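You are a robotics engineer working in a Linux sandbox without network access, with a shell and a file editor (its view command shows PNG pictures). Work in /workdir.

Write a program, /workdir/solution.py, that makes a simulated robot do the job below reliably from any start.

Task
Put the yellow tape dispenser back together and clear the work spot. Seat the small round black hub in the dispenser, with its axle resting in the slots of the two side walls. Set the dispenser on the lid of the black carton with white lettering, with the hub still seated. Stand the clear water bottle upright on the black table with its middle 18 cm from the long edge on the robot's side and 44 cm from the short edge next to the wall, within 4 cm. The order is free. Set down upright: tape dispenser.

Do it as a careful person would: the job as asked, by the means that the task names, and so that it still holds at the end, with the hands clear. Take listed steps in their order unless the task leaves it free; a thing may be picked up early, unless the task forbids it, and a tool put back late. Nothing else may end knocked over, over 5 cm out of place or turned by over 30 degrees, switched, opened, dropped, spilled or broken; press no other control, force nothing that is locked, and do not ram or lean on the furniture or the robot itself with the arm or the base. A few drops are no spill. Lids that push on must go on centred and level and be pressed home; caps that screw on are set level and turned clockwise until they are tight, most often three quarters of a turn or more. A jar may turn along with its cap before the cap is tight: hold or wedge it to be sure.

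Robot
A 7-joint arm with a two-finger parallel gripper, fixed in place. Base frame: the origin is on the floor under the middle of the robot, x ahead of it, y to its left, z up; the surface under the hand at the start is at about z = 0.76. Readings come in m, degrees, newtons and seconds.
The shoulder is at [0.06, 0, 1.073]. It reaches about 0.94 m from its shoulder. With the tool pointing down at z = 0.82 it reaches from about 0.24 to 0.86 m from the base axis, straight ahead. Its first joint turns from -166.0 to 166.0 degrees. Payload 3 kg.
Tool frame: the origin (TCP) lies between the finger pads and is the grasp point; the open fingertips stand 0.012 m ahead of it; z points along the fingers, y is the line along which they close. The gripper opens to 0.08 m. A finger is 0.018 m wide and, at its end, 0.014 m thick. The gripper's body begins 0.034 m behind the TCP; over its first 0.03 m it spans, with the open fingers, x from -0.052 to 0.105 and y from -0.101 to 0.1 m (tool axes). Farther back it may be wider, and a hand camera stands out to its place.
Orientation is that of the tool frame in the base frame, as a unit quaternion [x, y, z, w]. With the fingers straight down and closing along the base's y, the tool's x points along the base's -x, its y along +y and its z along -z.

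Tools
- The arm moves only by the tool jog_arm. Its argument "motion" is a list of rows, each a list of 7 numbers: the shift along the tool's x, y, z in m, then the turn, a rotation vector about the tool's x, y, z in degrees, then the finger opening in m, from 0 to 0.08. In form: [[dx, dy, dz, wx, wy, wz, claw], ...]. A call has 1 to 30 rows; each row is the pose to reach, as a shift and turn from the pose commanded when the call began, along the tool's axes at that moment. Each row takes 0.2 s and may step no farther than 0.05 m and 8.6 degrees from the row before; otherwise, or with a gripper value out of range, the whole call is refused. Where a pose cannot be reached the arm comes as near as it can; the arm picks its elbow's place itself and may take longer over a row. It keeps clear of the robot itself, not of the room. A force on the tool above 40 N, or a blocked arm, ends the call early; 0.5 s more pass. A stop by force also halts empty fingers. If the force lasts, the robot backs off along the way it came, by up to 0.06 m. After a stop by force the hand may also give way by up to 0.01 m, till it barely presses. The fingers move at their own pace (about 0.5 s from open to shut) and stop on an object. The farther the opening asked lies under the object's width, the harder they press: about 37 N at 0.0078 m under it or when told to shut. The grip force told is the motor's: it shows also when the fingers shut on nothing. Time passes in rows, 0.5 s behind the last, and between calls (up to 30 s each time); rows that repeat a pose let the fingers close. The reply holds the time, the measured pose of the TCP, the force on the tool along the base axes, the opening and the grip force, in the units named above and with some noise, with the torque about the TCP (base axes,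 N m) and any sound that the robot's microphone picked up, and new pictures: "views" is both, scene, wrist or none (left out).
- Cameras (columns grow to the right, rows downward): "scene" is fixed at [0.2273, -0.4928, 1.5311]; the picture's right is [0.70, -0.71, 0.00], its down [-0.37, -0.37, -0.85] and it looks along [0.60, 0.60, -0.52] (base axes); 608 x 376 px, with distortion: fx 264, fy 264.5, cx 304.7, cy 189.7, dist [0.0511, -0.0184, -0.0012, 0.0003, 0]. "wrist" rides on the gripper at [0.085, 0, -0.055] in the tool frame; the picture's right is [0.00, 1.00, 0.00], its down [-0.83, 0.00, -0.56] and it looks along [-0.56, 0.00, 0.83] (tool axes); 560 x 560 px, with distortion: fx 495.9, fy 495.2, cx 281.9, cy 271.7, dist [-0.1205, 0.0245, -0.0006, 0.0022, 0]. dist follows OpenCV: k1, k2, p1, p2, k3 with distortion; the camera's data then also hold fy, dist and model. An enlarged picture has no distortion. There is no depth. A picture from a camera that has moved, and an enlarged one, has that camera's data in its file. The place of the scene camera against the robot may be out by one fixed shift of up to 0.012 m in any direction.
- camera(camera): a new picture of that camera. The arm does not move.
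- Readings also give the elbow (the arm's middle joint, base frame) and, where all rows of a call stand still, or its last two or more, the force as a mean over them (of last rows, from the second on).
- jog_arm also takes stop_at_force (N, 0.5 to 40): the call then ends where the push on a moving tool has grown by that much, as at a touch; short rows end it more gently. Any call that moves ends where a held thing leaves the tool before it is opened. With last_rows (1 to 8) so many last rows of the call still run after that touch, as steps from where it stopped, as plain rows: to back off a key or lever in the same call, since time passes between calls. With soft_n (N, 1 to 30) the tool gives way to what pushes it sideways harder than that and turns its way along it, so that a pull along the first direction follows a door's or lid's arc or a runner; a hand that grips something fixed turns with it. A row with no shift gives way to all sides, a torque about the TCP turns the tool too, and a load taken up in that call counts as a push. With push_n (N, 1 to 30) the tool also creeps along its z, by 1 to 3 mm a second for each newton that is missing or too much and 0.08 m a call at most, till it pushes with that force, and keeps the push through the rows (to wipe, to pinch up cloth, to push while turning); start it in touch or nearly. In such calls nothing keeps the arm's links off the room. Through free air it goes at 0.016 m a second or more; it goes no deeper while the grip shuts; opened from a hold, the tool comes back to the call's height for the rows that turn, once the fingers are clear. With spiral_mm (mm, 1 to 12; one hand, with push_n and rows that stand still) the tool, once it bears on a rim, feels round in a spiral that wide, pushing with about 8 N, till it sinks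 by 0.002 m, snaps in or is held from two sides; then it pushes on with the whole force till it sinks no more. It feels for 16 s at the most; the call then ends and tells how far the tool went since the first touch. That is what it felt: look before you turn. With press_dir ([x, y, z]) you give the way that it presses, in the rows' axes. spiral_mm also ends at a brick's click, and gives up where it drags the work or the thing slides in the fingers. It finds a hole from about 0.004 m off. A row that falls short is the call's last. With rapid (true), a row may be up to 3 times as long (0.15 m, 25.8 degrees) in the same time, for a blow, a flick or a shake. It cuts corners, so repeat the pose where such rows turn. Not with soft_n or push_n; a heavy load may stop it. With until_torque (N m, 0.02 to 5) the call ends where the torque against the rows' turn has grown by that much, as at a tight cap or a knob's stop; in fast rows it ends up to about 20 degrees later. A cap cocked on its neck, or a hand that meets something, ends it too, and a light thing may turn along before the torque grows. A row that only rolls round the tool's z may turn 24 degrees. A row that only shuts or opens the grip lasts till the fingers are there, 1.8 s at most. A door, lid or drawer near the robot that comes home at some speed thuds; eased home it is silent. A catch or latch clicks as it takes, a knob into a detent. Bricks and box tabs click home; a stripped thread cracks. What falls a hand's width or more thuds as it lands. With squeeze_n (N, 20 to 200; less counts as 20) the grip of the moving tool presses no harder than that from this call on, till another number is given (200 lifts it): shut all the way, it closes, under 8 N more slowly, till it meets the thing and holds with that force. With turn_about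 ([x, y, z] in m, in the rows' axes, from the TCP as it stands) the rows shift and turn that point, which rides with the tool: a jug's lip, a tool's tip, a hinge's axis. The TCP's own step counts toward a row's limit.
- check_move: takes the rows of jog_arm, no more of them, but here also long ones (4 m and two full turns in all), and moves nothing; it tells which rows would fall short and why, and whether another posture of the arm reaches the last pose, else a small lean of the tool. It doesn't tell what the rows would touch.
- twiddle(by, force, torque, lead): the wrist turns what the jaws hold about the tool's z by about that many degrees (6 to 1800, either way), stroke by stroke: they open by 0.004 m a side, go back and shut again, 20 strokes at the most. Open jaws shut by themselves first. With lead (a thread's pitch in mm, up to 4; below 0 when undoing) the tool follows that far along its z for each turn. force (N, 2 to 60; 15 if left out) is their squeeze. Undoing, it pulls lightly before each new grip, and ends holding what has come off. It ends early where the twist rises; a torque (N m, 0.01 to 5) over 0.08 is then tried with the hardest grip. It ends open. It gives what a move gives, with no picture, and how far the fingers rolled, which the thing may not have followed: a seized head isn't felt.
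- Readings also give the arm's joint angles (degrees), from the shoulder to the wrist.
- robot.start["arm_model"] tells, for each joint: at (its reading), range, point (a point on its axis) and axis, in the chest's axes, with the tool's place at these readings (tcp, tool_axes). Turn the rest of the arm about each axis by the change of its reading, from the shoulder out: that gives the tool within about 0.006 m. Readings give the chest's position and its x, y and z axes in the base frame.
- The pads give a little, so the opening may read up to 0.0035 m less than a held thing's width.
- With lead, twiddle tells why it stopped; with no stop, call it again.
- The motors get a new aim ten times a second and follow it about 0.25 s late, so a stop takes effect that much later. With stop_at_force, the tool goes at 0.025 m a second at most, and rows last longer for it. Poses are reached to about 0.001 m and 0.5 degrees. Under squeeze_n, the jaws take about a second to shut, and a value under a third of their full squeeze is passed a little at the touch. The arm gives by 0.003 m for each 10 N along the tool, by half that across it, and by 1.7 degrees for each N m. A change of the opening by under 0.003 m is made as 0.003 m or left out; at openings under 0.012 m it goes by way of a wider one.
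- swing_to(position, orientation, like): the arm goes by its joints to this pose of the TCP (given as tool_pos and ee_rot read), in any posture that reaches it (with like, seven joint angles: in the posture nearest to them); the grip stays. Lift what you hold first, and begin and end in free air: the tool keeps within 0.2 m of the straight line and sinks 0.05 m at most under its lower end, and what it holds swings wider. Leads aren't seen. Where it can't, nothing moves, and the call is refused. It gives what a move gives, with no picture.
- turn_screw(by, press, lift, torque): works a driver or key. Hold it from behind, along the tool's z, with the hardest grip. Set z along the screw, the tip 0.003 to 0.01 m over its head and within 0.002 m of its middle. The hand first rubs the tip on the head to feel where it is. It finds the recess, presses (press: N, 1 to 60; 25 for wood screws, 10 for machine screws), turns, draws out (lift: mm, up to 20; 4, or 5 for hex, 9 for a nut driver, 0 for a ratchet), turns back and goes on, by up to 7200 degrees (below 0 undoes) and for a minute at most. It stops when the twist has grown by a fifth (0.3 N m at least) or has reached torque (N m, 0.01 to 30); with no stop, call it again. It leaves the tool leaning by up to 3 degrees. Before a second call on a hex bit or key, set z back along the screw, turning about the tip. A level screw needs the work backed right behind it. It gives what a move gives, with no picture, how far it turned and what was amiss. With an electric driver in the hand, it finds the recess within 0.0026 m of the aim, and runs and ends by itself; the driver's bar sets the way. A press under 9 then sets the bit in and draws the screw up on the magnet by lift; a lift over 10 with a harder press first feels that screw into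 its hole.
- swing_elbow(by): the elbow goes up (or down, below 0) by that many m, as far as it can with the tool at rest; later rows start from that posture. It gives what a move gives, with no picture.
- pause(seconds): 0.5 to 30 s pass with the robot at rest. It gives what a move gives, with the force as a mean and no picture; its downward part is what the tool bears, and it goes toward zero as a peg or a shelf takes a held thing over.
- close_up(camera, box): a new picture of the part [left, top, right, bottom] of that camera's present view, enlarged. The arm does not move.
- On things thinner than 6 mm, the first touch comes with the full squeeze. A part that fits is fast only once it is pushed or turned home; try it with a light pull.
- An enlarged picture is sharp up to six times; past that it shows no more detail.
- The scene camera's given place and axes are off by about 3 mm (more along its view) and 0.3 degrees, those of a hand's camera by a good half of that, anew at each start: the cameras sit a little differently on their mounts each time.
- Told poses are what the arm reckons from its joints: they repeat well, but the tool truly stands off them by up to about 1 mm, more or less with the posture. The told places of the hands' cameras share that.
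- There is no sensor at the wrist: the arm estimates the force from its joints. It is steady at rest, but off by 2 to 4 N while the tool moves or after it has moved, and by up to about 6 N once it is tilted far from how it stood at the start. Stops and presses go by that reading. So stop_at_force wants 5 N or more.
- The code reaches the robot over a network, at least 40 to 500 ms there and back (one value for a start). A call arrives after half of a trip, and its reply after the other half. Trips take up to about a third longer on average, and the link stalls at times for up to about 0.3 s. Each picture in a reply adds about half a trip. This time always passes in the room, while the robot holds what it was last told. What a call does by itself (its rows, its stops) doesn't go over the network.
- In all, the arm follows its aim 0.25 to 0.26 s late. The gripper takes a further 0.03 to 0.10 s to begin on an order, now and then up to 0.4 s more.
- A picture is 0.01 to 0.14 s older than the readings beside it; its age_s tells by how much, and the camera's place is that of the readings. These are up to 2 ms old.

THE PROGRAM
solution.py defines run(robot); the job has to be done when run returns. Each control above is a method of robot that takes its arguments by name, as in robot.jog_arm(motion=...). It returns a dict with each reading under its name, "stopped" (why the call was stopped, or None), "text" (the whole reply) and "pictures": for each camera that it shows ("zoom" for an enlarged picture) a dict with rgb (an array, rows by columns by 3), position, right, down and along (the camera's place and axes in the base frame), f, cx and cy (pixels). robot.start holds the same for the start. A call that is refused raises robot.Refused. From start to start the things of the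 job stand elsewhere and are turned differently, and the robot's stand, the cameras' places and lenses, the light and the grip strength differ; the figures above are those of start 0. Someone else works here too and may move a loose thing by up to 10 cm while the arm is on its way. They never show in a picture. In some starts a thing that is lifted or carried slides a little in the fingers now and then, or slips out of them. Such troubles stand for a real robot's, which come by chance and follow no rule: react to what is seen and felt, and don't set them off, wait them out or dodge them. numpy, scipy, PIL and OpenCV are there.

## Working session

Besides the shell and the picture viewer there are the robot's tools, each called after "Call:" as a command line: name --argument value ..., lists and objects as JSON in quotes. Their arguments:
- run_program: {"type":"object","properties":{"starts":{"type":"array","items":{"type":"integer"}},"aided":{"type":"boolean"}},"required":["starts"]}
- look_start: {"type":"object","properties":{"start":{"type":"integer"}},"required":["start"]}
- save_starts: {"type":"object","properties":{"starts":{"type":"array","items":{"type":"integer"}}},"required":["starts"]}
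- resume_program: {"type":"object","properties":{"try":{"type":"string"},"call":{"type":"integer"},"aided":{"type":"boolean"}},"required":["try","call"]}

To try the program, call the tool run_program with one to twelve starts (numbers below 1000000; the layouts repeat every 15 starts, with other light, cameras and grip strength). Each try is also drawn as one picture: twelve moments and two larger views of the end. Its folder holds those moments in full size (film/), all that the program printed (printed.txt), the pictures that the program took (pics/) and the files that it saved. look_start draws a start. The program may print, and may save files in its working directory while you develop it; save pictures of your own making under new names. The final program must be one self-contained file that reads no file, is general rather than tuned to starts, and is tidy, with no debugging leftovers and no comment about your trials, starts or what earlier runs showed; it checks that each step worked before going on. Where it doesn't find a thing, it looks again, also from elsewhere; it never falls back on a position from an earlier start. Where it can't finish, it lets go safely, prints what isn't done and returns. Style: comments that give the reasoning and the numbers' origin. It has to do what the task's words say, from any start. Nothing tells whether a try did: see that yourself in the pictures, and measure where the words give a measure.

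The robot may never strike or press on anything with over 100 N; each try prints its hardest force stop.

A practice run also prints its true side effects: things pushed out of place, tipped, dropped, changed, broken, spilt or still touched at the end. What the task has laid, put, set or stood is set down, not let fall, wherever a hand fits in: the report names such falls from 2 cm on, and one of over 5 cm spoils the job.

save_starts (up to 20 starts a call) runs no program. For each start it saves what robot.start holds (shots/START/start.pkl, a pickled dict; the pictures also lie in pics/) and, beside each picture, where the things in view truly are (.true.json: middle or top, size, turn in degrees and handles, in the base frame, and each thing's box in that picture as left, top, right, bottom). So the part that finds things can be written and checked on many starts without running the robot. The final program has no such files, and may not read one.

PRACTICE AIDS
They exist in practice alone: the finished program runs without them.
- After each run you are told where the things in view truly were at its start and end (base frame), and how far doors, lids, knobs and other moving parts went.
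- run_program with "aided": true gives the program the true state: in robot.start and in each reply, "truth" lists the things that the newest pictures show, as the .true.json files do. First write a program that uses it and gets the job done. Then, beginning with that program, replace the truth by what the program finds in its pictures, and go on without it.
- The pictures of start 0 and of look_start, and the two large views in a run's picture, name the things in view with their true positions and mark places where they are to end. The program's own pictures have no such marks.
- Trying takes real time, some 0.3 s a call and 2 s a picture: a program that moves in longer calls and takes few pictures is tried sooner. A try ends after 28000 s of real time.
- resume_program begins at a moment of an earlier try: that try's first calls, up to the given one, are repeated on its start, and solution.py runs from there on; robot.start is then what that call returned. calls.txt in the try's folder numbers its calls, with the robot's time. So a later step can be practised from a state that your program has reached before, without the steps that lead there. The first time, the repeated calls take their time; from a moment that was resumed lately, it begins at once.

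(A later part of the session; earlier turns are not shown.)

```bash
cd /workdir; sed -n 1,360p src/40_job.py
```

```text
# ---------------------------------------------------------------- grips and carries

def width_grip(lean, roll=0):
    """The tool in the dispenser's frame, across both walls, the camera over the hub's end. The sides
    taper, so the pads bear with their lowest corners. Those have to lie over the centre of weight, 12 mm
    ahead of the middle, and low, so that the dispenser may slide without being lost. The table holds
    the lowest grips that leave the hand about 3 mm from a seated hub and from the cutter (felt out)."""
    leans, along, up = np.transpose([(-30, 14, 63), (-20, 16, 63), (0, 19, 52), (12, 11.5, 51), (16, 8.3, 51),
                                     (20, 5, 53), (24, 3.5, 58), (28, 3, 64)])
    at = MM * np.array([np.interp(lean, leans, along), 0, np.interp(lean, leans, up)])
    return Pose(at, turn(X, roll) @ turn(Y, lean) @ axes_from(-Z, -X))


def wall_grip(side, lean, camera):
    """The tool in the dispenser's frame, pinching one wall of the empty well, with the camera over
    the hub's end (-1) or over the cutter (1), which it clears only when it leans back."""
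    return Pose(MM * np.array([4, 22 * side, 70]), turn(Y, lean) @ axes_from(-Z, camera * X))


def tipped(side, degrees):
    """The dispenser's pose in its own frame after tipping about one long edge of its foot."""
    edge = Pose(41 * MM * side * Y)
    return edge @ Pose(np.zeros(3), turn(X, -side * degrees)) @ edge.inverse()


# The hub is taken across its diameter, 58 degrees off its axle: steep enough to clear the table
# when it lies, and upright enough to clear the walls when it is seated. This is the hub in the tool.
HUB_IN_HAND = Pose(6 * MM * Z, axes_from(turn(Y, 180 - 58) @ Z, Y))


def insertion(dispenser, side, held=HUB_IN_HAND):
    """The tool pose that puts the held hub on its seat, with the hand on that side of the dispenser."""
    axle = side * dispenser.y
    seated = Pose(dispenser(Dispenser.SEAT), axes_from(axle, np.cross(axle, Z)))
    return seated @ Pose(held.at, axes_from(held.z, Y)).inverse()


def cap_grip(lean, camera=1):
    """The tool in the bottle's frame, across the cap and a little low on it."""
    return Pose(-2 * MM * Z, turn(Y, lean) @ axes_from(-Z, camera * X))


def backed(tool, distance):
    return tool.shifted(-distance * tool.z)


# Balls (x, y, z, radius) round the things, with room for them to sag or slide a little in the fingers.
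BALLS = {"hub": MM * np.array([(0, 0, 0, 44)]),
         "dispenser": MM * np.array([(u, 0, 42, 62) for u in (-60, -20, 20, 60)]),
         "bottle": MM * np.array([(0, 0, z, 45) for z in (-198, -152, -107, -62)])}
LID_LIFT = 0.04     # how high the dispenser passes over the lid's edge


def carry_paths(start, goal, height):
    """Ways for a thing from above start to above goal at this height: straight or bowed, turning the
    short or the long way round, the plainest first. A tilt at either end fades along the way."""
    first, last = (Rotation.from_matrix(turn(Z, -bearing(pose.x)) @ pose.axes).as_rotvec() for pose in (start, goal))
    short = (bearing(goal.x) - bearing(start.x) + 180) % 360 - 180
    way = (goal.at - start.at) * [1, 1, 0]
    for bow in (0, 0.07, -0.07, 0.14, -0.14):
        for yaw in (short, short - np.copysign(360, short)):
            shares = np.linspace(0, 1, 2 + int(max(np.linalg.norm(way) / 0.05, abs(yaw) / 12)))
            yield [Pose(np.r_[start.at[:2], height] + share * way + bow * np.sin(np.pi * share) * np.cross(Z, unit(way)),
                        turn(Z, bearing(start.x) + share * yaw)
                        @ Rotation.from_rotvec(first + share * (last - first)).as_matrix()) for share in shares]


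def margin_on(lid, dispenser):
    """How far the dispenser's foot stays inside the lid's edges."""
    return (Lid.HALF - np.abs(lid.local(dispenser(Dispenser.FOOT))[:, :2])).min()


def refit(model, picture, pose):
    """The pose made exact in a close picture; None if the thing is no longer about there."""
    found, share, _ = fit(model, pose, [picture], slack(xy=4 * MM, z=0.3 * MM, yaw=2), (8, 5, 3, 2, 1))
    return found if share > 0.55 and found.near(pose, 0.012, 5) else None


def refit_dispenser(picture, pose):
    """From just above, its ends are out of view, so its place along its length stays as it was."""
    found = refit(Dispenser, picture, pose)
    return found and found.shifted((pose.at - found.at) @ found.x * found.x)


def refit_hub(picture, pose):
    hide_dispenser(picture)
    return match_hub([picture], [pose], shifts_within(6, 6, 0), slack(xy=3 * MM, z=MM, tilt=2, yaw=2), 0.65)


# ---------------------------------------------------------------- the job

class Job:
    def __init__(self, robot):
        self.room = Room()
        self.arm = Arm(robot, self.room)
        self.overview = []
        self.edge = self.bottle_goal = self.lid = self.places_on_lid = self.bare = None
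        self.dispenser = self.hub = self.bottle = None      # as last seen
        self.wall_end = None        # the table's end at the wall, along the near edge
        self.hub_taken = False
        self.held = None            # what the hand holds: its name and its pose in the tool
        self.way_back = None        # the tool's poses from where that was taken
        self.regrips = 0
        self.fallen = set()         # things that have slipped out and not been set down since

    # ------------------------------------------------------------ looking

    def sweep(self, tilt, spot=lambda pictures: None, turned=0):
        """Pictures from high up, round the robot, until spot finds something in them."""
        azimuths = np.arange(-70, 71, 35) + turned
        pictures = []
        for azimuth in azimuths if self.arm.joints[0] < 0 else azimuths[::-1]:
            eye = np.r_[SHOULDER[:2], 1.43] + 0.29 * heading(azimuth)
            self.arm.travel(view_of(eye, azimuth, tilt, 0))
            pictures.append(self.arm.look())
            found = spot(pictures[-1:])
            if found is not None:
                return found
        self.overview = pictures if tilt < 30 else self.overview

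    def search(self, what, spot, tilts=(22, 45)):
        """Looks all round, then again from in between."""
        for turned in (0, -17):
            for tilt in tilts:
                found = self.sweep(tilt, spot, turned)
                if found is not None:
                    return found
        raise Setback(f"{what} is not to be seen")

    def survey(self):
        """Finds the table's edges, the wall, the bucket and the carton, and roughly the loose things."""
        for turned in (0, -17):
            self.sweep(22, turned=turned)
            self.edge = spot_near_edge(self.overview)
            end = self.edge and spot_wall_end(self.overview, self.edge)
            if end:
                break
        else:
            raise Setback("the table's edges are not to be seen")
        side = np.sign(end)
        self.room.put("wall", self.edge @ Pose([0, end + side * 1.05, 3]), half=(9, 1))
        bucket = spot_bucket(self.overview)
        if bucket is not None:
            self.room.put("bucket", Pose(np.r_[bucket[:2], BUCKET_RIM + 0.015]), radius=BUCKET_RADIUS + 0.005)
            self.room.put("knob", Pose(np.r_[bucket[:2], BUCKET_TOP]), radius=0.03)
        # The bucket hides most of the short edge, so its corner is measured from above.
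        corner = self.arm.view(self.edge([0, end - side * 0.06, 0]), 0.65, bearing(side * self.edge.y), 15)
        self.wall_end = spot_wall_end([corner], self.edge) or end
        self.bottle_goal = self.edge([BOTTLE_GOAL[0], self.wall_end - side * BOTTLE_GOAL[1], 0])
        self.bare = bare_ground(self.overview)
        self.keep("dispenser", spot_dispenser(self.overview, [TABLE_Z]))
        self.keep("bottle", spot_bottle(self.overview))
        self.find_lid()

    def keep(self, name, pose):
        """Notes where a thing is, and puts a block round it for the arm to keep clear of."""
        setattr(self, name, pose)
        if pose is None:
            return None
        if name == "dispenser":
            self.room.put(name, Pose(pose.at + 0.11 * Z, turn(Z, bearing(pose.x))), half=(0.106, 0.041))
        elif name == "hub":
            self.room.put(name, Pose(pose.at + Hub.RADIUS * Z), radius=0.04)
        else:
            foot = pose(-Bottle.TO_FOOT * Z)
            top = np.r_[(pose.at + foot)[:2] / 2, max(pose.at[2] + 0.008, foot[2] + Bottle.RADIUS)]
            self.room.put(name, Pose(top, turn(Z, bearing(pose.z))),
                          half=(np.linalg.norm((pose.at - foot)[:2]) / 2, 0), radius=Bottle.RADIUS)
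        return pose

    def find_lid(self):
        for _ in range(2):
            rough = self.lid or self.search("the carton", spot_lid, (45, 22))
            self.room.put("carton", rough, half=Lid.HALF)
            self.lid = spot_lid([self.arm.view(rough.at, 0.45, tilt=45)])
            if self.lid:
                self.room.put("carton", self.lid, half=Lid.HALF)
                self.places_on_lid = self.rate_places_on_lid()
                return self.lid
        raise Setback("the carton's lid is not recognised")

    def on_table(self, points, margin):
        across, along, _ = self.edge.local(points).T
        return ((across > margin) & (across < TABLE_WIDTH - margin)
                & ((self.wall_end - along) * np.sign(self.wall_end) > margin))

    def surface_under(self, point):
        over_lid = (np.abs(self.lid.local(point)[:2]) < Lid.HALF).all() and point[2] > self.lid.at[2] - 0.02
        return self.lid.at[2] if over_lid else TABLE_Z

    def find(self, name, spot, view):
        """Looks closely where the thing was, or else all round, until a view aimed at it shows it."""
        for _ in range(4):
            rough = self.keep(name, getattr(self, name) or self.search(f"the {name}", spot))
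            found = self.keep(name, spot([view(rough)]))
            if found and np.linalg.norm(found.at - rough.at) < 0.05:
                return found
        raise Setback(f"the {name} is not recognised")

    def find_dispenser(self):
        def spot(pictures):
            pose = spot_dispenser(pictures, [TABLE_Z, self.lid.at[2]])
            if pose and self.on_table(pose.at, 0) and abs(self.surface_under(pose.at + Z) - pose.at[2]) < 0.01:
                return pose

        return self.find("dispenser", spot, lambda pose: self.arm.view(pose(Dispenser.MIDDLE), 0.36, tilt=30))

    def find_bottle(self):
        def view(pose):
            band = pose(-Bottle.TO_BAND * Z)
            return self.arm.view(pose.at, 0.33) if pose.z[2] > 0.5 else self.arm.view(band, 0.45, tilt=10)

        return self.find("bottle", spot_bottle, view)

    def find_hub(self):
        """Looks closely where the hub was, then at the dark discs on the table. One that has been
        dropped may stand on its rim, and then shows its circles only to a slanting view."""
        def places():
            if self.hub is not None:
                yield np.r_[self.hub.at[:2], TABLE_Z + Hub.LYING_HEIGHT]
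            for turned in (None, 0, -17):
                if turned is not None:
                    self.sweep(22, turned=turned)
                discs = dark_discs(self.overview, SHOULDER + 0.3 * self.edge.x, 0.85)
                yield from discs[self.on_table(discs, 0.02) & (np.linalg.norm(discs - SHOULDER, axis=1) < 0.97)][:3]

        def sightings(place):
            picture = self.arm.view(place, 0.3, tilt=15)
            discs = dark_discs([picture], place, 0.2)[:3]
            yield from (spot_lying_hub(picture, disc) for disc in discs)
            for disc, azimuth in product(discs[:1] if self.hub_taken else (), (0, 60, -60)):
                yield spot_standing_hub(self.arm.view(disc, 0.28, bearing(disc - SHOULDER) + azimuth, 50), disc)

        for place in places():
            for hub in filter(None, sightings(place)):
                return self.keep("hub", hub)
        raise Setback("the hub is not to be seen")

    def calibrate(self):
        """The camera sits a few millimetres off its told place, more than the hub's play in the
        fingers or in the slots. Seen from four sides, the hub's sharp circles tell by how much."""
        hub = self.find_hub()
        outward = bearing(hub.at - SHOULDER)
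        pictures = [self.arm.view(hub.at, distance, outward + azimuth, tilt)
                    for azimuth, tilt, distance in ((-60, 35, 0.2), (20, 10, 0.18), (100, 35, 0.24), (175, 20, 0.18))]
        singles = [spot_lying_hub(picture, hub.at) for picture in pictures]
        if not all(singles):
            raise Setback("the hub is no longer where it was")
        # The single fits differ by the mount's error; solving for it first brings all circles within reach.
        rows = np.vstack([np.c_[np.eye(3), -picture.tool.axes] for picture in pictures])
        first = np.linalg.lstsq(np.vstack([rows, 0.1 * np.eye(6)[3:]]),
                                np.r_[np.ravel([single.at for single in singles]), np.zeros(3)], rcond=None)[0]
        for picture in pictures:
            picture.correct(np.r_[first[3:], 0, 0, 0])
        guess = Pose(np.r_[first[:2], TABLE_Z + Hub.LYING_HEIGHT], singles[0].axes)
        hub, share, mount = fit(Hub, guess, pictures, slack(xy=5 * MM, z=0.05 * MM, tilt=3),
                                (2, 1.5, 1.5, 1, 1, 0.6, 0.6), slack(3 * MM, 3 * MM, 0.2, 0.2))
        mount[:3] += first[3:]
        if share < 0.7 or np.linalg.norm(mount[:3]) > 9 * MM:
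            raise Setback("the views of the hub don't agree")
        self.arm.mount_error = self.arm.mount_error + mount
        self.keep("hub", hub)

    def find_hub_in_dispenser(self):
        """Looks for the hub's face over one wall, then over the other. Gives its pose in the
        dispenser's frame, or None."""
        outward = heading(bearing(self.dispenser.at - SHOULDER))
        for side in sorted((self.dispenser.y, -self.dispenser.y), key=lambda side: -side @ outward):
            picture = self.arm.view(self.dispenser(Dispenser.SEAT), 0.3, bearing(side + 0.7 * outward), 50)
            dispenser, share, _ = fit(Dispenser, self.dispenser, [picture], slack(xy=0.01, z=MM, yaw=5), (6, 4, 2, 1))
            if share < 0.5:
                raise Setback("the dispenser is no longer where it was")
            hub = spot_hub_in(picture, dispenser)
            if hub:
                self.hub = hub
                self.room.blocks.pop("hub", None)
                return dispenser.inverse() @ hub

    # ------------------------------------------------------------ taking and setting down

    def approach(self, name, grip, refit, opening=OPEN):
        """Brings the open hand to the grip on a thing, measuring its pose again on the way in.
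        grip gives the tool's pose for the thing's, refit the thing's pose in a picture, or None."""
        pose = getattr(self, name)
        self.arm.spread(opening)
        self.arm.travel(backed(grip(pose), 0.09))
        for distance in (0.09, 0.045):
            self.arm.glide(backed(grip(pose), distance))
            pose = refit(self.arm.look(), pose)
            if pose is None:
                raise Setback(f"the {name} is no longer where it was")
        self.arm.settle(backed(grip(pose), 0.04))
        if self.arm.feel(grip(pose), 10, near=4 * MM) and not self.arm.tool.near(grip(pose), 4 * MM, 3):
            raise Setback(f"the fingers touched something on their way to the {name}")
        return pose

    def lift(self, name, pose, height):
        """Lifts the thing that the fingers have closed on. From now on it goes with the arm."""
        in_tool = self.arm.tool.inverse() @ pose
        self.held, self.way_back = (name, in_tool), [self.arm.tool]
        self.arm.load = np.c_[in_tool(BALLS[name][:, :3]), BALLS[name][:, 3]]
        self.room.blocks.pop(name, None)
        self.arm.glide(self.arm.tool.shifted(height * Z), step=0.012)

    def plan_carry(self, name, start, goal, grip, lifts):
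        """The first path, as poses of the tool, that the arm can follow in one posture with itself and
        the thing clear of the room; None if there is none. To keep the way short, a climb is spread
        over the stretch that stays 10 cm off everything, as far as a loose thing may have been moved."""
        joints, _ = self.room.reach(start @ grip, [name])
        climb = max(goal.at[2] - start.at[2], 0)
        for lift in lifts if joints is not None else ():
            for path in carry_paths(start, goal, start.at[2] + climb + lift):
                centres = np.array([pose(BALLS[name][:, :3]) for pose in path])
                high, low = ((self.room.distance(centres - below * Z, [name, "table"]) - BALLS[name][:, 3]).min(1)
                             for below in (0, climb))
                belows = np.r_[np.linspace(climb, 0, np.argmin(low > 0.1)), np.zeros(len(path))]
                tools = [pose.shifted(-below * Z) @ grip for pose, below in zip(path, belows)]
                tools[:1] = between(start @ grip, tools[0], 0.06, 10)
                if high.min() >= min(0, high[0], high[-1]) and self.room.follow([*tools, goal @ grip], [name], joints) < 6:
                    return tools

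    def sunk(self):
        """How far the load has slid down in the fingers: the dispenser narrows by 0.32 mm for each mm."""
        return max(self.arm.load_width - self.arm.gap, 0) / 0.32

    def convey(self, path):
        """Goes along the path in short legs, higher by as much as the load has sunk, and feels after
        each how it sits. If it slides while the start is still nearer than the end, a new grip is safer."""
        for first in range(0, len(path), 2):
            if self.way_back:
                if self.sunk() > 8 * MM and first < len(path) / 2 and self.regrips < 3:
                    self.regrips += 1
                    raise Setback(f"the {self.held[0]} slides in the fingers")
                self.way_back += path[first:first + 2]
            self.arm.glide(*(pose.shifted(self.sunk() * Z) for pose in path[first:first + 2]))

    def carry(self, name, grip, path, goal, lift=0.03):
        self.lift(name, self.arm.tool @ grip.inverse(), lift)
        self.convey(path)
        if not self.lower(goal @ grip):
            raise Setback(f"the {name} did not come to rest at the height where it should")
        self.release()
        self.keep(name, goal)

    def lower(self, tool):
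        """Lowers what is held; tells whether its weight was taken over about at this pose. The dispenser
        weighs 10 N; for the light things the force is the least that the arm tells from its own noise."""
        tool = tool.shifted(self.sunk() * Z)
        self.arm.glide(tool.shifted(0.03 * Z))
        self.arm.rest()
        touched = self.arm.feel(tool.shifted(-0.015 * Z), 14 if self.held[0] == "dispenser" else 6, near=0.021)
        return touched and self.arm.tool.at[2] < tool.at[2] + 0.025

    def release(self):
        """Opens by degrees, so that a thing that stands on an edge settles gently, and backs away."""
        if self.held:
            self.fallen.discard(self.held[0])
        self.held = None
        self.arm.spread(min(self.arm.gap + 0.024, OPEN))
```

```bash
cd /workdir; sed -n 360,700p src/40_job.py; cat dev/debug.py; cat dev/build.sh
```

```text
        self.arm.spread(min(self.arm.gap + 0.024, OPEN))
        self.arm.glide(backed(self.arm.tool, 0.03), step=0.008)
        self.arm.glide(backed(self.arm.tool, 0.05))

    # ------------------------------------------------------------ the dispenser

    def insertion_side(self, dispenser):
        """The side from which the hub is best put in, and the cost of that."""
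        return min((max(self.room.reach(insertion(dispenser, side).shifted(shift), ["dispenser", "hub"])[1]
                        for shift in (0 * Z, 0.08 * Z, 0.13 * Z + 0.12 * side * dispenser.y)), side)
                   for side in (1, -1))[::-1]

    def is_workable(self, dispenser):
        """Whether the hub can be put in here with ease, and the whole then be carried to the lid."""
        return (dispenser.at[2] < TABLE_Z + 0.01 and self.insertion_side(dispenser)[1] < 2.5
                and self.plan_to_lid(dispenser) is not None)

    def work_spots(self):
        """Bare places at middle reach for the dispenser, its cutter toward the robot; the best first."""
        spots = []
        for radius, azimuth, yaw in grid(np.arange(0.48, 0.69, 0.04), np.arange(-90, 91, 4), (0, -20, 20)).reshape(-1, 3):
            pose = Pose(np.r_[SHOULDER[:2], TABLE_Z] + radius * heading(azimuth), turn(Z, azimuth + 180 + yaw))
            spine = pose(np.outer((-0.065, -0.02, 0.02, 0.065), X))
            bare = map_coordinates(self.bare, (spine - GROUND[0, 0]).T[:2] / CELL, order=1).min()
            room = self.room.distance(spine + 0.02 * Z, ["dispenser", "table"]).min()
            if self.on_table(spine, 0.08).all() and room > 0.11 and bare > 0.02:
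                spots.append((60 * max(0.075 - bare, 0) + 10 * max(0.17 - room, 0) + 8 * abs(radius - 0.6)
                              + abs(yaw) / 60 + np.linalg.norm(pose.at - self.dispenser.at), pose))
        return [pose for _, pose in sorted(spots, key=lambda pair: pair[0])]

    def dispenser_grips(self, empty):
        """Ways to take the dispenser, the easiest first, as (grip, wall side, tipping angle).
        Where it stands too far out for the hand to come down square on it, a slanting pinch on the
        near wall still reaches; the dispenser then tips toward the robot to meet the pads."""
        ways = [(abs(lean) / 40 + abs(roll) / 6, width_grip(lean, roll), 0, 0)
                for lean, roll in product((-28, -20, -10, 0, 12, 20, 26), (-4, 0, 4)) if empty or lean > 0]
        ways += [(1.5 + tip / 12 + abs(lean) / 25, wall_grip(side, lean, camera), side, tip)
                 for side, tip, lean, camera in product((1, -1), range(0, 36, 5), range(-38, 23, 12), (-1, 1))
                 if empty and (camera < 0 or lean < -20)]
        costs = [cost + max(self.room.reach(pose, ["dispenser"])[1] for pose in (tool, tool.shifted(0.07 * Z)))
                 for cost, *way in ways for tool in [self.dispenser @ self.entry(*way)]]
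        return [ways[k][1:] for k in np.argsort(costs)[:8] if np.isfinite(costs[k])]

    @staticmethod
    def entry(grip, side, tip):
        """The tool in the frame of the standing dispenser as the fingers begin to close. For a pinch it
        stands outward of the wall, so that the inner finger has room in the well."""
        if not side:
            return grip
        slant = turn(X, -side * tip)
        return Pose(grip.at + MM * np.array([0, -7 * side, 7]) + slant @ (MM * np.array([0, 14 * side, -4])),
                    slant @ grip.axes)

    def plan_to_work_spot(self, empty):
        grips = self.dispenser_grips(empty)
        for goal in filter(self.is_workable, self.work_spots()[:60]):
            for grip, side, tip in grips:
                path = self.plan_carry("dispenser", self.dispenser @ tipped(side, tip), goal, grip, (0.05, 0.09))
                if path:
                    return grip, side, tip, path, goal
        raise Setback("no way is found to bring the dispenser within easy reach")

    def bring_to_work_spot(self, empty):
        grip, side, tip, path, goal = self.plan_to_work_spot(empty)
        opening = 0.045 if side else OPEN
        start = self.approach("dispenser", lambda pose: pose @ self.entry(grip, side, tip), refit_dispenser, opening)
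        if side:
            poses = between(self.arm.tool, start @ tipped(side, tip) @ grip, 4 * MM, 5)
            self.arm.jog(poses, np.linspace(opening, 0.017, len(poses)), squeeze_n=200)
        self.arm.clasp(200, *((0.010, 0.021) if side else (0.060, 0.072)))
        self.carry("dispenser", grip, path, goal)

    def rate_places_on_lid(self):
        """Poses for the dispenser on the lid with the grip that reaches them, the safest first. The
        carton bridges two pails, so the load stays within 55 mm of its middle across them. Where the
        lid is at the end of the arm's reach, the foot's near edge lands first, or the hand leans farther,
        which costs depth of grip."""
        outward = heading(bearing(self.lid.at - SHOULDER))
        grips = [width_grip(lean) for lean in (16, 20, 24, 28)]
        places = []
        for x, y, yaw in product(MM * np.arange(-90, 91, 10), MM * np.arange(-55, 56, 11), range(0, 360, 15)):
            flat = self.lid @ Pose([x, y, 0], turn(Z, yaw))
            margin = margin_on(self.lid, flat)
            for tip in (0, 4, 8, 12) if margin > 0.009 and flat.x @ outward < -0.4 else ():
                pose = flat @ tipped(-np.sign(flat.y @ outward), tip)
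                places += [(60 * max(0.035 - margin, 0) + 15 * abs(y) + tip / 12 + 220 * grip.at[2], pose, grip)
                           for grip in grips if within_span(pose.shifted(LID_LIFT * Z) @ grip)]
        rated = []
        for cost, pose, grip in sorted(places, key=lambda place: place[0]):
            if not rated or cost < min(rated)[0] + 0.3:
                cost += self.room.reach(pose.shifted(LID_LIFT * Z) @ grip, ["dispenser"])[1]
                rated.append((cost, len(rated), pose, grip))
        return [(pose, grip) for cost, _, pose, grip in sorted(rated)[:4] if np.isfinite(cost)]

    def plan_to_lid(self, start):
        for goal, grip in self.places_on_lid:
            if self.room.reach(start @ grip, ["dispenser"])[1] < 3:
                path = self.plan_carry("dispenser", start, goal, grip, [LID_LIFT])
                if path:
                    return grip, path, goal

    def bring_to_lid(self, grip, path, goal):
        self.approach("dispenser", lambda pose: pose @ grip, refit_dispenser)
        self.arm.clasp(200, 0.060, 0.072)
        self.carry("dispenser", grip, path, goal)

    # ------------------------------------------------------------ the hub

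    def hub_grip(self, skip):
        """The best grip on the hub from either face, in its frame; None if the hand has no room."""
        def cost(grip):
            tool = self.hub @ grip
            # Both fingers clear the table best when they close along a level line.
            return (8 * abs(tool.y[2]) + 3 * tool.z[2] + self.room.reach(tool, skip)[1]
                    + self.room.reach(backed(tool, 0.09), skip[1:])[1])

        grips = [Pose(np.zeros(3), turn(X, face) @ turn(Z, a)) @ HUB_IN_HAND.inverse()
                 for face, a in product((0, 180), range(0, 360, 10))]
        grip = min((grip for grip in grips if (self.hub @ grip).z[2] < -0.3), key=cost)
        return grip if np.isfinite(cost(grip)) else None

    def take_hub(self, grip):
        hub = self.approach("hub", lambda pose: pose @ grip, refit_hub)
        self.arm.clasp(25, 0.070, 0.0775)
        self.hub_taken = True
        self.lift("hub", hub, 0.08)

    def hub_in_hand(self, picture):
        """The hub's pose in the tool's frame. Between flat pads it can slide, and turn about their normal."""
        guesses = [picture.tool @ Pose(HUB_IN_HAND.at, turn(Y, a) @ HUB_IN_HAND.axes) for a in range(-20, 21, 5)]
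        shifts = shifts_within(15, 0, 15) @ picture.tool.axes.T
        hub = match_hub([picture], guesses, shifts, slack(5 * MM, 5 * MM, 4, 4), 0.65)
        if hub is None:
            raise Setback("the hub is not seen in the fingers as it should be")
        return picture.tool.inverse() @ hub

    def aim_at_slots(self, side):
        """Measures the dispenser and the held hub in the posture of the insertion itself, so that
        the errors of arm and camera drop out. Gives the tool's pose with the hub on its seat."""
        pictures = []
        for shift in (0.13 * Z + 0.12 * side * self.dispenser.y, 0.085 * Z):
            tool = insertion(self.dispenser, side).shifted(shift)
            self.arm.glide(tool) if self.arm.tool.near(tool, 0.2, 15) else self.arm.travel(tool)
            picture = self.arm.look()
            held = self.hub_in_hand(picture)
            picture.paint(picture.hidden, (picture.tool @ held)(Hub.BODY))
            pictures.append(picture)
            if not self.keep("dispenser", refit(Dispenser, picture, self.dispenser)):
                raise Setback("the dispenser is no longer where it was")
        dispenser, _, _ = fit(Dispenser, self.dispenser, pictures, slack(xy=3 * MM, z=MM, yaw=1), (2, 1, 1))
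        # Across the walls is the line of sight; by touch, the gap's middle lies 1.1 mm farther than it looks.
        return insertion(dispenser, side, held).shifted(-1.1 * MM * side * dispenser.y)

    def seat_hub(self):
        """The held hub has 1.3 mm of play across the walls and 2 mm along them. If it lands on a wall,
        14 mm or more above its seat, it is lifted and tried that much aside."""
        side, _ = self.insertion_side(self.dispenser)
        for spread in (MM, 2 * MM):
            seated = self.aim_at_slots(side)
            height = 0.056      # with the drum just above the walls
            for along, across in ((0, 0), (0, 1.3), (0, -1.3), (2, 0), (-2, 0)):
                aim = seated.shifted(spread * (along * self.dispenser.x + across * self.dispenser.y))
                self.arm.settle(aim.shifted(height * Z))
                self.arm.feel(aim.shifted(-4 * MM * Z), 7, near=9 * MM)
                stop = self.arm.tool.at[2] - seated.at[2]
                if stop < 7 * MM:
                    self.hub = self.arm.tool @ self.held[1]
                    self.release()
                    return
                height = max(stop + 6 * MM, 0.024)
                self.arm.glide(aim.shifted(height * Z), step=0.01)
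            self.arm.glide(seated.shifted(0.085 * Z), step=0.015)
        raise Setback("the hub does not go down into the slots")

    # ------------------------------------------------------------ the bottle

    def move_bottle(self, start, grip, path, goal, lift):
        """Carries it by the cap, which is stiff, and from which it hangs upright by itself."""
        self.approach("bottle", lambda pose: Pose(pose.at, start.axes) @ grip, partial(refit, Bottle))
        self.arm.clasp(20, 0.026, 0.035)
        self.carry("bottle", grip, path, goal, lift)

    def plan_to_stand(self):
        """Start, grip, path and goal for the upright bottle, which may be taken and left at any turn."""
        def ranked(at, grip):
            poses = [Pose(at, turn(Z, yaw)) for yaw in range(0, 360, 15)]
            costs = [max(self.room.reach(tool, ["bottle"])[1] for tool in (pose @ grip, backed(pose @ grip, 0.09)))
                     for pose in poses]
            return [(costs[k], poses[k]) for k in np.argsort(costs)[:5] if np.isfinite(costs[k])]

        plans = []
        for lean in (-35, -20, -10, 0, 10, 20, 35):
            grip = cap_grip(lean)
            pairs = product(ranked(self.bottle.at, grip), ranked(self.bottle_goal + Bottle.TO_FOOT * Z, grip))
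            plans += [(a + b + angle(start.x, goal.x) / 200 + abs(lean) / 60, start, grip, goal)
                      for (a, start), (b, goal) in pairs]
        for _, start, grip, goal in sorted(plans, key=lambda plan: plan[0])[:25]:
            path = self.plan_carry("bottle", start, goal, grip, [0.035])
            if path:
                return start, grip, path, goal
        raise Setback("no way is found to carry the bottle")

    def plan_to_raise(self):
        """The same for a lying bottle: it is swung up about the edge of its foot, just off the table."""
        start = Pose(self.bottle.at, axes_from(self.bottle.z * [1, 1, 0], Z))
        edge = start @ Pose([-Bottle.RADIUS, 0, -Bottle.TO_FOOT])
        arc = [edge @ Pose(np.zeros(3), turn(Y, a)) @ edge.inverse() @ start for a in range(0, 91, 6)]
        plans = []
        for grip in (cap_grip(lean, camera) for lean, camera in product((45, 60, 75), (1, -1))):
            joints, cost = self.room.reach(backed(start @ grip, 0.09), ["bottle"])
            path = [pose.shifted(4 * MM * Z) @ grip for pose in arc]
            if joints is not None:
                plans.append((cost + self.room.follow([*path, backed(path[-1], 0.08)], ["bottle"], joints), grip, path))
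        cost, grip, path = min(plans, key=lambda plan: plan[0], default=(np.inf, None, None))
        if not np.isfinite(cost):
            raise Setback("no way is found to raise the bottle")
        return start, grip, path, arc[-1]

    # ------------------------------------------------------------ the whole

    def prepare(self):
        if self.lid is None or self.bottle_goal is None:
            self.survey()
        self.calibrate()
        return True

    def work_on_dispenser(self):
        """Looks how dispenser and hub stand and does the next thing that is missing; True once nothing is."""
        dispenser = self.find_dispenser()
        inside = self.find_hub_in_dispenser() if self.hub_taken else None
        if inside and np.linalg.norm(inside.at - Dispenser.SEAT) < 4 * MM and "hub" not in self.fallen:
            on_lid = dispenser.at[2] > TABLE_Z + 0.01
            if on_lid and margin_on(self.lid, dispenser) > 0 and "dispenser" not in self.fallen:
                return True
            if not on_lid:
                self.find_lid()
            plan = self.plan_to_lid(dispenser)
            if plan:
                self.bring_to_lid(*plan)
            elif on_lid and margin_on(self.lid, dispenser) > -0.02:
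                return True     # it stands firm, and the hand can't get at it to do better
            else:
                self.bring_to_work_spot(empty=False)
            return False
        if not inside:
            self.find_hub()
        grip = self.hub_grip(["hub", "dispenser"] if inside else ["hub"])
        if grip and (inside or self.is_workable(dispenser)):
            self.take_hub(grip)
            self.seat_hub()
        else:
            self.bring_to_work_spot(empty=not inside)
        return False

    def work_on_bottle(self):
        bottle = self.find_bottle()
        if bottle.z[2] < 0.5:
            self.move_bottle(*self.plan_to_raise(), lift=4 * MM)
        elif np.linalg.norm((bottle.at - self.bottle_goal)[:2]) > 0.02 or "bottle" in self.fallen:
            self.move_bottle(*self.plan_to_stand(), lift=0.03)
        else:
            return True
        return False

    def recover(self):
        """Frees the hand. What it holds goes back the way it came, or, if that has failed too, is set
        down where it is. What it has lost is taken to lie under it, until a look tells more."""
        if self.held is None:
            if self.room.clearance(self.arm.joints)[0] < 0.015:
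                self.release()
            return
        name, in_tool = self.held
        lost = self.arm.load_width is None
        if self.way_back and not lost:
            (origin, *path), self.way_back = self.way_back, None
            if path:
                self.convey(path[np.argmin([np.linalg.norm(pose.at - self.arm.tool.at) for pose in path])::-1])
            else:
                self.arm.glide(self.arm.tool.shifted(0.06 * Z), step=0.015)
                self.arm.travel(origin.shifted(0.08 * Z))
            self.lower(origin)
        elif not lost:
            self.lower(self.landed(name, self.arm.tool @ in_tool) @ in_tool.inverse())
        self.keep(name, self.landed(name, self.arm.tool @ in_tool))
        self.release()
        if lost:
            self.fallen.add(name)

    def landed(self, name, pose):
        """The pose of a thing after it has sunk straight down onto the table or the lid."""
        body = {"hub": Hub.BODY, "dispenser": Dispenser.FOOT,
                "bottle": Bottle.RADIUS * ring(8) - Bottle.TO_FOOT * Z}[name]
        return pose.shifted((self.surface_under(pose.at) - pose(body)[:, 2].min()) * Z)

    def persist(self, work, attempts):
        """Calls work until it tells that all is done. After a setback the hand is freed first.
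        The same setback four times in a row is taken to mean that the work can't be done."""
        troubles = []
        for attempt in range(attempts + 2):
            try:
                if troubles:
                    self.recover()
                if attempt >= attempts or len(troubles) >= 4 and len(set(troubles[-4:])) == 1:
                    break
                if work():
                    return True
                troubles = []
            except Setback as setback:
                print("Setback:", setback)
                self.arm.setbacks += 1
                troubles.append(str(setback))
        return False

    def run(self):
        """The bottle comes last, since the elbow passes low over its goal on the way to the carton.
        It starts next to the carton, so after any trouble with it both are looked at once more."""
        dispenser_done = bottle_done = False
        for _ in range(2 if self.persist(self.prepare, 5) else 0):
            dispenser_done = self.persist(self.work_on_dispenser, 14)
            setbacks = self.arm.setbacks
            bottle_done = self.persist(self.work_on_bottle, 8)
            if self.arm.setbacks == setbacks:
                break
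        if not dispenser_done:
            print("Not done: the dispenser does not stand on the lid with its hub seated.")
        if not bottle_done:
            print("Not done: the bottle does not stand at its place.")


def run(robot):
    Job(robot).run()

# ======== dev only ========
import time as _t, traceback as _tb
np.set_printoptions(suppress=True,linewidth=200)
_TRUTH={}; _CLK=[0]; _N=[0]
def _s(x):
    if isinstance(x,Pose): return f'{(x.at*1000).round(1)} az{bearing(x.x):.1f} zt{angle(x.z,Z):.1f}@{bearing(x.z):.0f}'
    if isinstance(x,np.ndarray): return str((x*1000).round(1))
    if isinstance(x,float): return f'{x:.3f}'
    if isinstance(x,tuple): return '('+', '.join(_s(y) for y in x)+')'
    return str(x)[:40]
_LOG=open('log.txt','w'); _TR=open('trace.txt','w')
def _p(*a): print(f'[{_CLK[0]:6.1f} #{_N[0]}]',*a,file=_LOG,flush=True)
_note=Arm.note
def note(self,reply):
    _CLK[0]=reply.get('clock',0); _N[0]+=reply is not self.robot.start
    for t in reply.get('truth') or []:
        o=_TRUTH.get(t['name']); _TRUTH[t['name']]=t
        c=lambda t: np.array(t.get('centre',t.get('top',[0,0,0])))
        if o and np.linalg.norm(c(o)-c(t))>0.012 and not any(w in t['name'] for w in ('crumb','scrap','seat','cap','fondant','petal')) and not (self.load_width and t['name'] in ('tape hub','tape dispenser','water bottle')): _p('   (moved',t['name'],c(o),'->',c(t),t.get('yaw'),t.get('tilt'),')')
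    print(f"{_N[0]} {_CLK[0]:.1f} p{reply['tool_pos']} r{reply['ee_rot']} q{np.round(reply['joint angles']).astype(int).tolist()} gap {reply['finger_gap']} {reply['grasp_force']} F{reply['ft_force']} T{reply['ft_torque']}",file=_TR,flush=True)
    if reply.get('stopped'): _p('   stopped:',reply['stopped'][:110],reply['ft_force'],reply['finger_gap'])
    if reply.get('sound'): _p('   sound:',reply['sound'])
    return _note(self,reply)
Arm.note=note
def _wrap(cls,name,truth=None,enter=False):
    f=getattr(cls,name)
    def g(self,*a,**k):
        if enter: _p('>',name)
        r=f(self,*a,**k); t=_TRUTH.get(truth); arm=self if cls is Arm else self.arm
        _p(' ',name,_s(r),(f"| true {t.get('centre',t.get('top'))} {t.get('yaw')} {t.get('tilt')}" if t else ''),(f'| q{arm.joints.round().astype(int)} gap {arm.gap} F{arm.force} z {arm.tool.at[2]:.4f}' if cls is Arm else ''))
        return r
    setattr(cls,name,g)
for n,t in dict(find_lid='carton top',find_dispenser='tape dispenser',find_hub='tape hub',find_bottle='water bottle',find_hub_in_dispenser='tape hub',hub_in_hand=None,aim_at_slots='tape dispenser',approach=None).items(): _wrap(Job,n,t)
for n in ('survey','calibrate','bring_to_work_spot','bring_to_lid','take_hub','seat_hub','move_bottle','recover'): _wrap(Job,n,None,True)
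for n in ('feel','clasp'): _wrap(Arm,n)
_sunk=Job.sunk
def sunk(self,last=[0]):
    r=_sunk(self)
    if abs(r-last[0])>0.0015 and r>0.001: _p('   sunk',round(r*1e3,1),'z',self.arm.tool.at.round(3))
    last[0]=r; return r
Job.sunk=sunk
_refit=refit
def refit(model,picture,pose):
    r=_refit(model,picture,pose); _p('  refit',model.__name__,_s(r)); return r
_fit=fit
def fit(model,guess,pictures,loose,reaches,*a):
    r=_fit(model,guess,pictures,loose,reaches,*a); _SH.append(round(float(r[1]),2)); return r
_SH=[]
_p0=_p
def _p(*a):
    if _SH: a=a+(f'shares{_SH[-6:]}',); _SH.clear()
    _p0(*a)
_si=Setback.__init__
def _init(self,*a): _p('!! SETBACK',*a); _si(self,*a)
Setback.__init__=_init
_run=Job.run
def _jobrun(self):
    try: _run(self)
    except BaseException: _p(_tb.format_exc()); raise
    finally: _p('end mount',(self.arm.mount_error[:3]*1e3).round(2),np.degrees(self.arm.mount_error[3:]).round(2),'goal',self.bottle_goal)
Job.run=_jobrun
#!/bin/bash
cd /workdir; cat src/*.py > solution.py; [ "$1" = final ] || cat dev/debug.py >> solution.py; python3 -m py_compile solution.py && wc -l solution.py
```

```bash
cd /workdir; cat dev/side.py; ls runs/040_start63/pics | head -20; ls runs/040_start63/pics | wc -l; grep -n "find_hub_in_dispenser" runs/040_start*/log.txt | cut -c1-230 | head -90
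```

```text
from lib import *
import re
def arr(s): return np.array([float(x) for x in s.split()])
def dataset(pattern='/workdir/runs/0[2-9][0-9]_start*'):
    out=[]
    for run in sorted(glob.glob(pattern)):
        if not os.path.exists(run+'/log.txt'): continue
        L=open(run+'/log.txt').read(); m=re.search(r'end mount \[(.*?)\] \[(.*?)\]',L)
        if not m or '> survey' not in L: continue
        mount=np.r_[arr(m[1])*1e-3,np.radians(arr(m[2]))]; last=None
        for l in L.splitlines():
            m=re.match(r'\[.*#(\d+)\]\s+find_dispenser \[(.*?)\] az(\S+)',l)
            if m: last=int(m[1]),Pose(arr(m[2])*1e-3,turn(Z,float(m[3])))
            m=re.match(r'\[.*#(\d+)\]\s+find_hub_in_dispenser (.*?)(?:\| true (\[.*?\]) (\S+) (\S+))?\s+shares',l)
            if m and last:
                for n in range(last[0],int(m[1])+1):
                    f=f'{run}/pics/{n:03d}_wrist.png'
                    if os.path.exists(f) and n>last[0]: out.append(dict(png=f,mount=mount,disp=last[1],true=m[3] and np.array(eval(m[3])),said=m[2][:24]))
    return out
def prepared(d):
    p=load_png(d['png'],0.08,d['mount'])
    disp,share,_=fit(Dispenser,d['disp'],[p],slack(xy=0.01,z=MM,yaw=5),(6,4,2,1))
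    return p,disp,share
def crop(p,at,size=260,gain=1.8,im=None):
    u,v=p.pixels(at).round().astype(int); im=cv2.convertScaleAbs(p.rgb[...,::-1],alpha=gain) if im is None else im
    im=cv2.copyMakeBorder(im,size,size,size,size,0); return im[v+size//2:v+size//2+size,u+size//2:u+size//2+size].copy()
if __name__=='__main__':
    D=dataset(); print(len(D)); ims=[]
    for d in D:
        p,disp,share=prepared(d); im=crop(p,disp(Dispenser.SEAT),200); h=spot_hub_in(p,disp)
        tag=d['png'].split('/')[3][:3]+'_'+d['png'].split('/')[3][9:]+'/'+d['png'].split('/')[-1][:-10]
        cv2.putText(im,tag,(2,12),0,0.45,(0,255,0) if h else (0,0,255),1); ims.append((h is None,im))
    bad=[i for b,i in ims if b]; good=[i for b,i in ims if not b]; print(len(bad),len(good))
    sel=bad[:36]+good[:12]; sel+=[sel[0]*0]*(-len(sel)%8)
    cv2.imwrite('/tmp/side.png',np.vstack([np.hstack(sel[k:k+8]) for k in range(0,len(sel),8)]))
000_scene.json
000_scene.png
000_wrist.json
000_wrist.png
003_wrist.json
003_wrist.png
006_wrist.json
006_wrist.png
008_wrist.json
008_wrist.png
011_wrist.json
011_wrist.png
013_wrist.json
013_wrist.png
017_wrist.json
017_wrist.png
021_wrist.json
021_wrist.png
023_wrist.json
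023_wrist.png
1020
runs/040_start51/log.txt:35:[ 194.7 #112]   find_hub_in_dispenser [-33.1  -1.5  73.6] az90.0 zt90.6@90 | true [0.56, -0.386, 0.833] -38.0 90  shares[0.85, 0.93]
runs/040_start51/log.txt:50:[ 266.0 #152]   find_hub_in_dispenser [-33.3   1.   75.7] az90.2 zt90.4@90 | true [0.754, 0.447, 1.107] 0.0 90  shares[0.85, 0.84]
runs/040_start52/log.txt:37:[ 197.4 #122]   find_hub_in_dispenser [-33.   -1.7  73.8] az90.5 zt90.2@91 | true [0.648, -0.241, 0.833] -22.0 90  shares[0.85, 0.93]
runs/040_start52/log.txt:50:[ 269.3 #165]   find_hub_in_dispenser [-33.1  -0.1  73.8] az90.0 zt90.2@90 | true [0.771, 0.538, 1.107] 0.0 90  shares[0.84, 0.89]
runs/040_start55/log.txt:35:[ 185.5 #112]   find_hub_in_dispenser [-33.5  -1.8  72.8] az-89.6 zt90.0@90 | true [0.583, -0.354, 0.833] -35.0 90  shares[0.85, 0.92]
runs/040_start55/log.txt:48:[ 255.6 #152]   find_hub_in_dispenser [-32.9   0.1  74.5] az-90.0 zt89.9@90 | true [0.735, 0.522, 1.107] 45.0 90  shares[0.84, 0.63]
runs/040_start63/log.txt:36:[ 200.8 #123]   find_hub_in_dispenser None | true [0.189, -0.621, 0.833] -78.0 90  shares[0.85, 0.53, 0.86, 0.6]
runs/040_start63/log.txt:41:[ 434.7 #253]   find_hub_in_dispenser None | true [0.189, -0.621, 0.833] -78.0 90  shares[0.83, 0.3, 0.85, 0.5]
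runs/040_start63/log.txt:46:[ 694.1 #396]   find_hub_in_dispenser None | true [0.189, -0.621, 0.833] -78.0 90  shares[0.85, 0.5, 0.83, 0.29]
runs/040_start63/log.txt:51:[ 959.7 #536]   find_hub_in_dispenser [-36.2  -1.5  88.9] az-90.1 zt89.0@89 | true [0.189, -0.621, 0.833] -78.0 90  shares[0.88, 0.44, 0.84, 0.67]
runs/040_start63/log.txt:57:[ 979.5 #548]   find_hub_in_dispenser None | true [0.189, -0.621, 0.833] -78.0 90  shares[0.84, 0.46, 0.88, 0.4]
runs/040_start63/log.txt:62:[1228.8 #680]   find_hub_in_dispenser None | true [0.189, -0.621, 0.833] -78.0 90  shares[0.84, 0.24, 0.85, 0.38]
runs/040_start63/log.txt:67:[1484.7 #816]   find_hub_in_dispenser [-36.7  -0.   77.3] az90.1 zt90.1@90 | true [0.189, -0.621, 0.833] -78.0 90  shares[0.82, 0.29, 0.85, 0.66]
runs/040_start63/log.txt:73:[1505.2 #828]   find_hub_in_dispenser None | true [0.189, -0.621, 0.833] -78.0 90  shares[0.85, 0.58, 0.83, 0.32]
runs/040_start63/log.txt:78:[1768.4 #969]   find_hub_in_dispenser None | true [0.189, -0.621, 0.833] -78.0 90  shares[0.87, 0.39, 0.84, 0.46]
runs/040_start63/log.txt:83:[2012.3 #1108]   find_hub_in_dispenser None | true [0.189, -0.621, 0.833] -78.0 90  shares[0.84, 0.44, 0.88, 0.36]
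runs/040_start63/log.txt:88:[2257.3 #1242]   find_hub_in_dispenser None | true [0.189, -0.621, 0.833] -78.0 90  shares[0.85, 0.2, 0.86, 0.57]
runs/040_start64/log.txt:35:[ 179.0 #112]   find_hub_in_dispenser [-34.   -1.5  73. ] az90.3 zt90.1@90 | true [0.631, -0.279, 0.833] -26.0 90  shares[0.85, 0.94]
runs/040_start64/log.txt:49:[ 245.8 #155]   find_hub_in_dispenser [-33.1  -0.1  73.9] az90.0 zt90.2@90 | true [0.791, 0.489, 1.107] 0.0 90  shares[0.84, 0.88]
runs/040_start65/log.txt:24:[ 134.0 #80]   find_hub_in_dispenser [-34.3   1.3  73.6] az-89.4 zt89.5@91 | true [0.885, 0.055, 0.833] -106.0 90  shares[0.83, 1.0]
runs/040_start65/log.txt:37:[ 209.6 #124]   find_hub_in_dispenser None | true [0.742, 0.541, 1.107] -180.0 90  shares[0.85, 0.37, 0.68, 0.08]
runs/040_start65/log.txt:42:[ 445.6 #239]   find_hub_in_dispenser None | true [0.742, 0.541, 1.107] -180.0 90  shares[0.83, 0.55, 0.85, 0.25]
runs/040_start65/log.txt:47:[ 714.7 #372]   find_hub_in_dispenser [-33.2  -0.1  73.9] az-90.3 zt89.2@89 | true [0.742, 0.541, 1.107] -180.0 90  shares[0.8, 0.66]
runs/040_start66/log.txt:69:[ 388.2 #210]   find_hub_in_dispenser [-33.4   0.1  73.9] az90.0 zt90.4@90 | true [0.559, -0.393, 0.833] -38.0 90  shares[0.85, 1.0]
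runs/040_start66/log.txt:85:[ 453.8 #243]   find_hub_in_dispenser None | true [0.559, -0.395, 0.833] -41.0 90  shares[0.83, 0.53, 0.86, 0.6]
runs/040_start66/log.txt:90:[ 684.1 #349]   find_hub_in_dispenser [-34.5   1.6  75.3] az89.3 zt90.6@89 | true [0.559, -0.395, 0.833] -41.0 90  shares[0.83, 0.98]
runs/040_start66/log.txt:103:[ 745.8 #380]   find_hub_in_dispenser None | true [0.566, -0.366, 0.833] -34.0 90  shares[0.86, 0.58, 0.88, 0.35]
runs/040_start66/log.txt:108:[1043.4 #518]   find_hub_in_dispenser [-34.6  -0.3  72.5] az-89.7 zt89.8@91 | true [0.566, -0.366, 0.833] -34.0 90  shares[0.84, 0.4, 0.86, 0.94]
runs/040_start66/log.txt:122:[1127.8 #563]   find_hub_in_dispenser [-34.7  -1.5  73.8] az90.3 zt90.3@91 | true [0.754, 0.447, 1.107] 1.0 90  shares[0.85, 0.92]
runs/040_start66/log.txt:146:[1237.6 #624]   find_hub_in_dispenser [-34.5   1.4  75.2] az90.0 zt90.6@90 | true [0.754, 0.447, 1.107] 1.0 90  shares[0.84, 0.93]
runs/040_start67/log.txt:77:[ 361.4 #247]   find_hub_in_dispenser None | true [0.619, -0.019, 0.781] 103.0 13  shares[0.94, 0.0, 0.95, 0.33]
runs/040_start67/log.txt:94:[ 422.7 #285]   find_hub_in_dispenser [-32.3   1.4  75.5] az90.3 zt90.4@91 | true [0.647, -0.24, 0.833] 157.0 90  shares[0.85, 0.96]
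runs/040_start67/log.txt:110:[ 473.3 #316]   find_hub_in_dispenser [-33.4   1.4  75.3] az89.5 zt90.6@89 | true [0.647, -0.241, 0.833] 156.0 90  shares[0.83, 0.98]
runs/040_start67/log.txt:124:[ 537.3 #354]   find_hub_in_dispenser [-33.2  -1.4  73.8] az90.0 zt90.6@90 | true [0.772, 0.541, 1.107] 179.0 90  shares[0.82, 0.76]
runs/040_start68/log.txt:35:[ 200.4 #120]   find_hub_in_dispenser [-34.5  -1.7  72.3] az89.9 zt90.2@90 | true [0.585, -0.356, 0.833] -34.0 90  shares[0.86, 0.91]
runs/040_start68/log.txt:47:[ 278.0 #165]   find_hub_in_dispenser [-31.4   1.   75. ] az90.4 zt90.1@91 | true [0.734, 0.522, 1.107] 45.0 90  shares[0.83, 0.55, 0.83, 0.71]
runs/040_start69/log.txt:35:[ 186.0 #116]   find_hub_in_dispenser [-32.2  -0.   74.2] az90.5 zt90.0@91 | true [0.56, -0.392, 0.833] -39.0 90  shares[0.84, 0.92]
runs/040_start69/log.txt:48:[ 256.4 #159]   find_hub_in_dispenser [-34.6  -1.5  73.6] az90.1 zt90.4@90 | true [0.754, 0.447, 1.107] 0.0 90  shares[0.85, 0.93]
runs/040_start70/log.txt:46:[ 235.8 #143]   find_hub_in_dispenser [-33.1  -1.4  73.6] az90.0 zt90.4@90 | true [0.586, -0.355, 0.833] -35.0 90  shares[0.84, 0.93]
runs/040_start70/log.txt:58:[ 307.5 #186]   find_hub_in_dispenser [-31.8  -0.3  75.3] az-90.1 zt88.6@90 | true [0.733, 0.519, 1.107] 45.0 90  shares[0.82, 0.81]
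```

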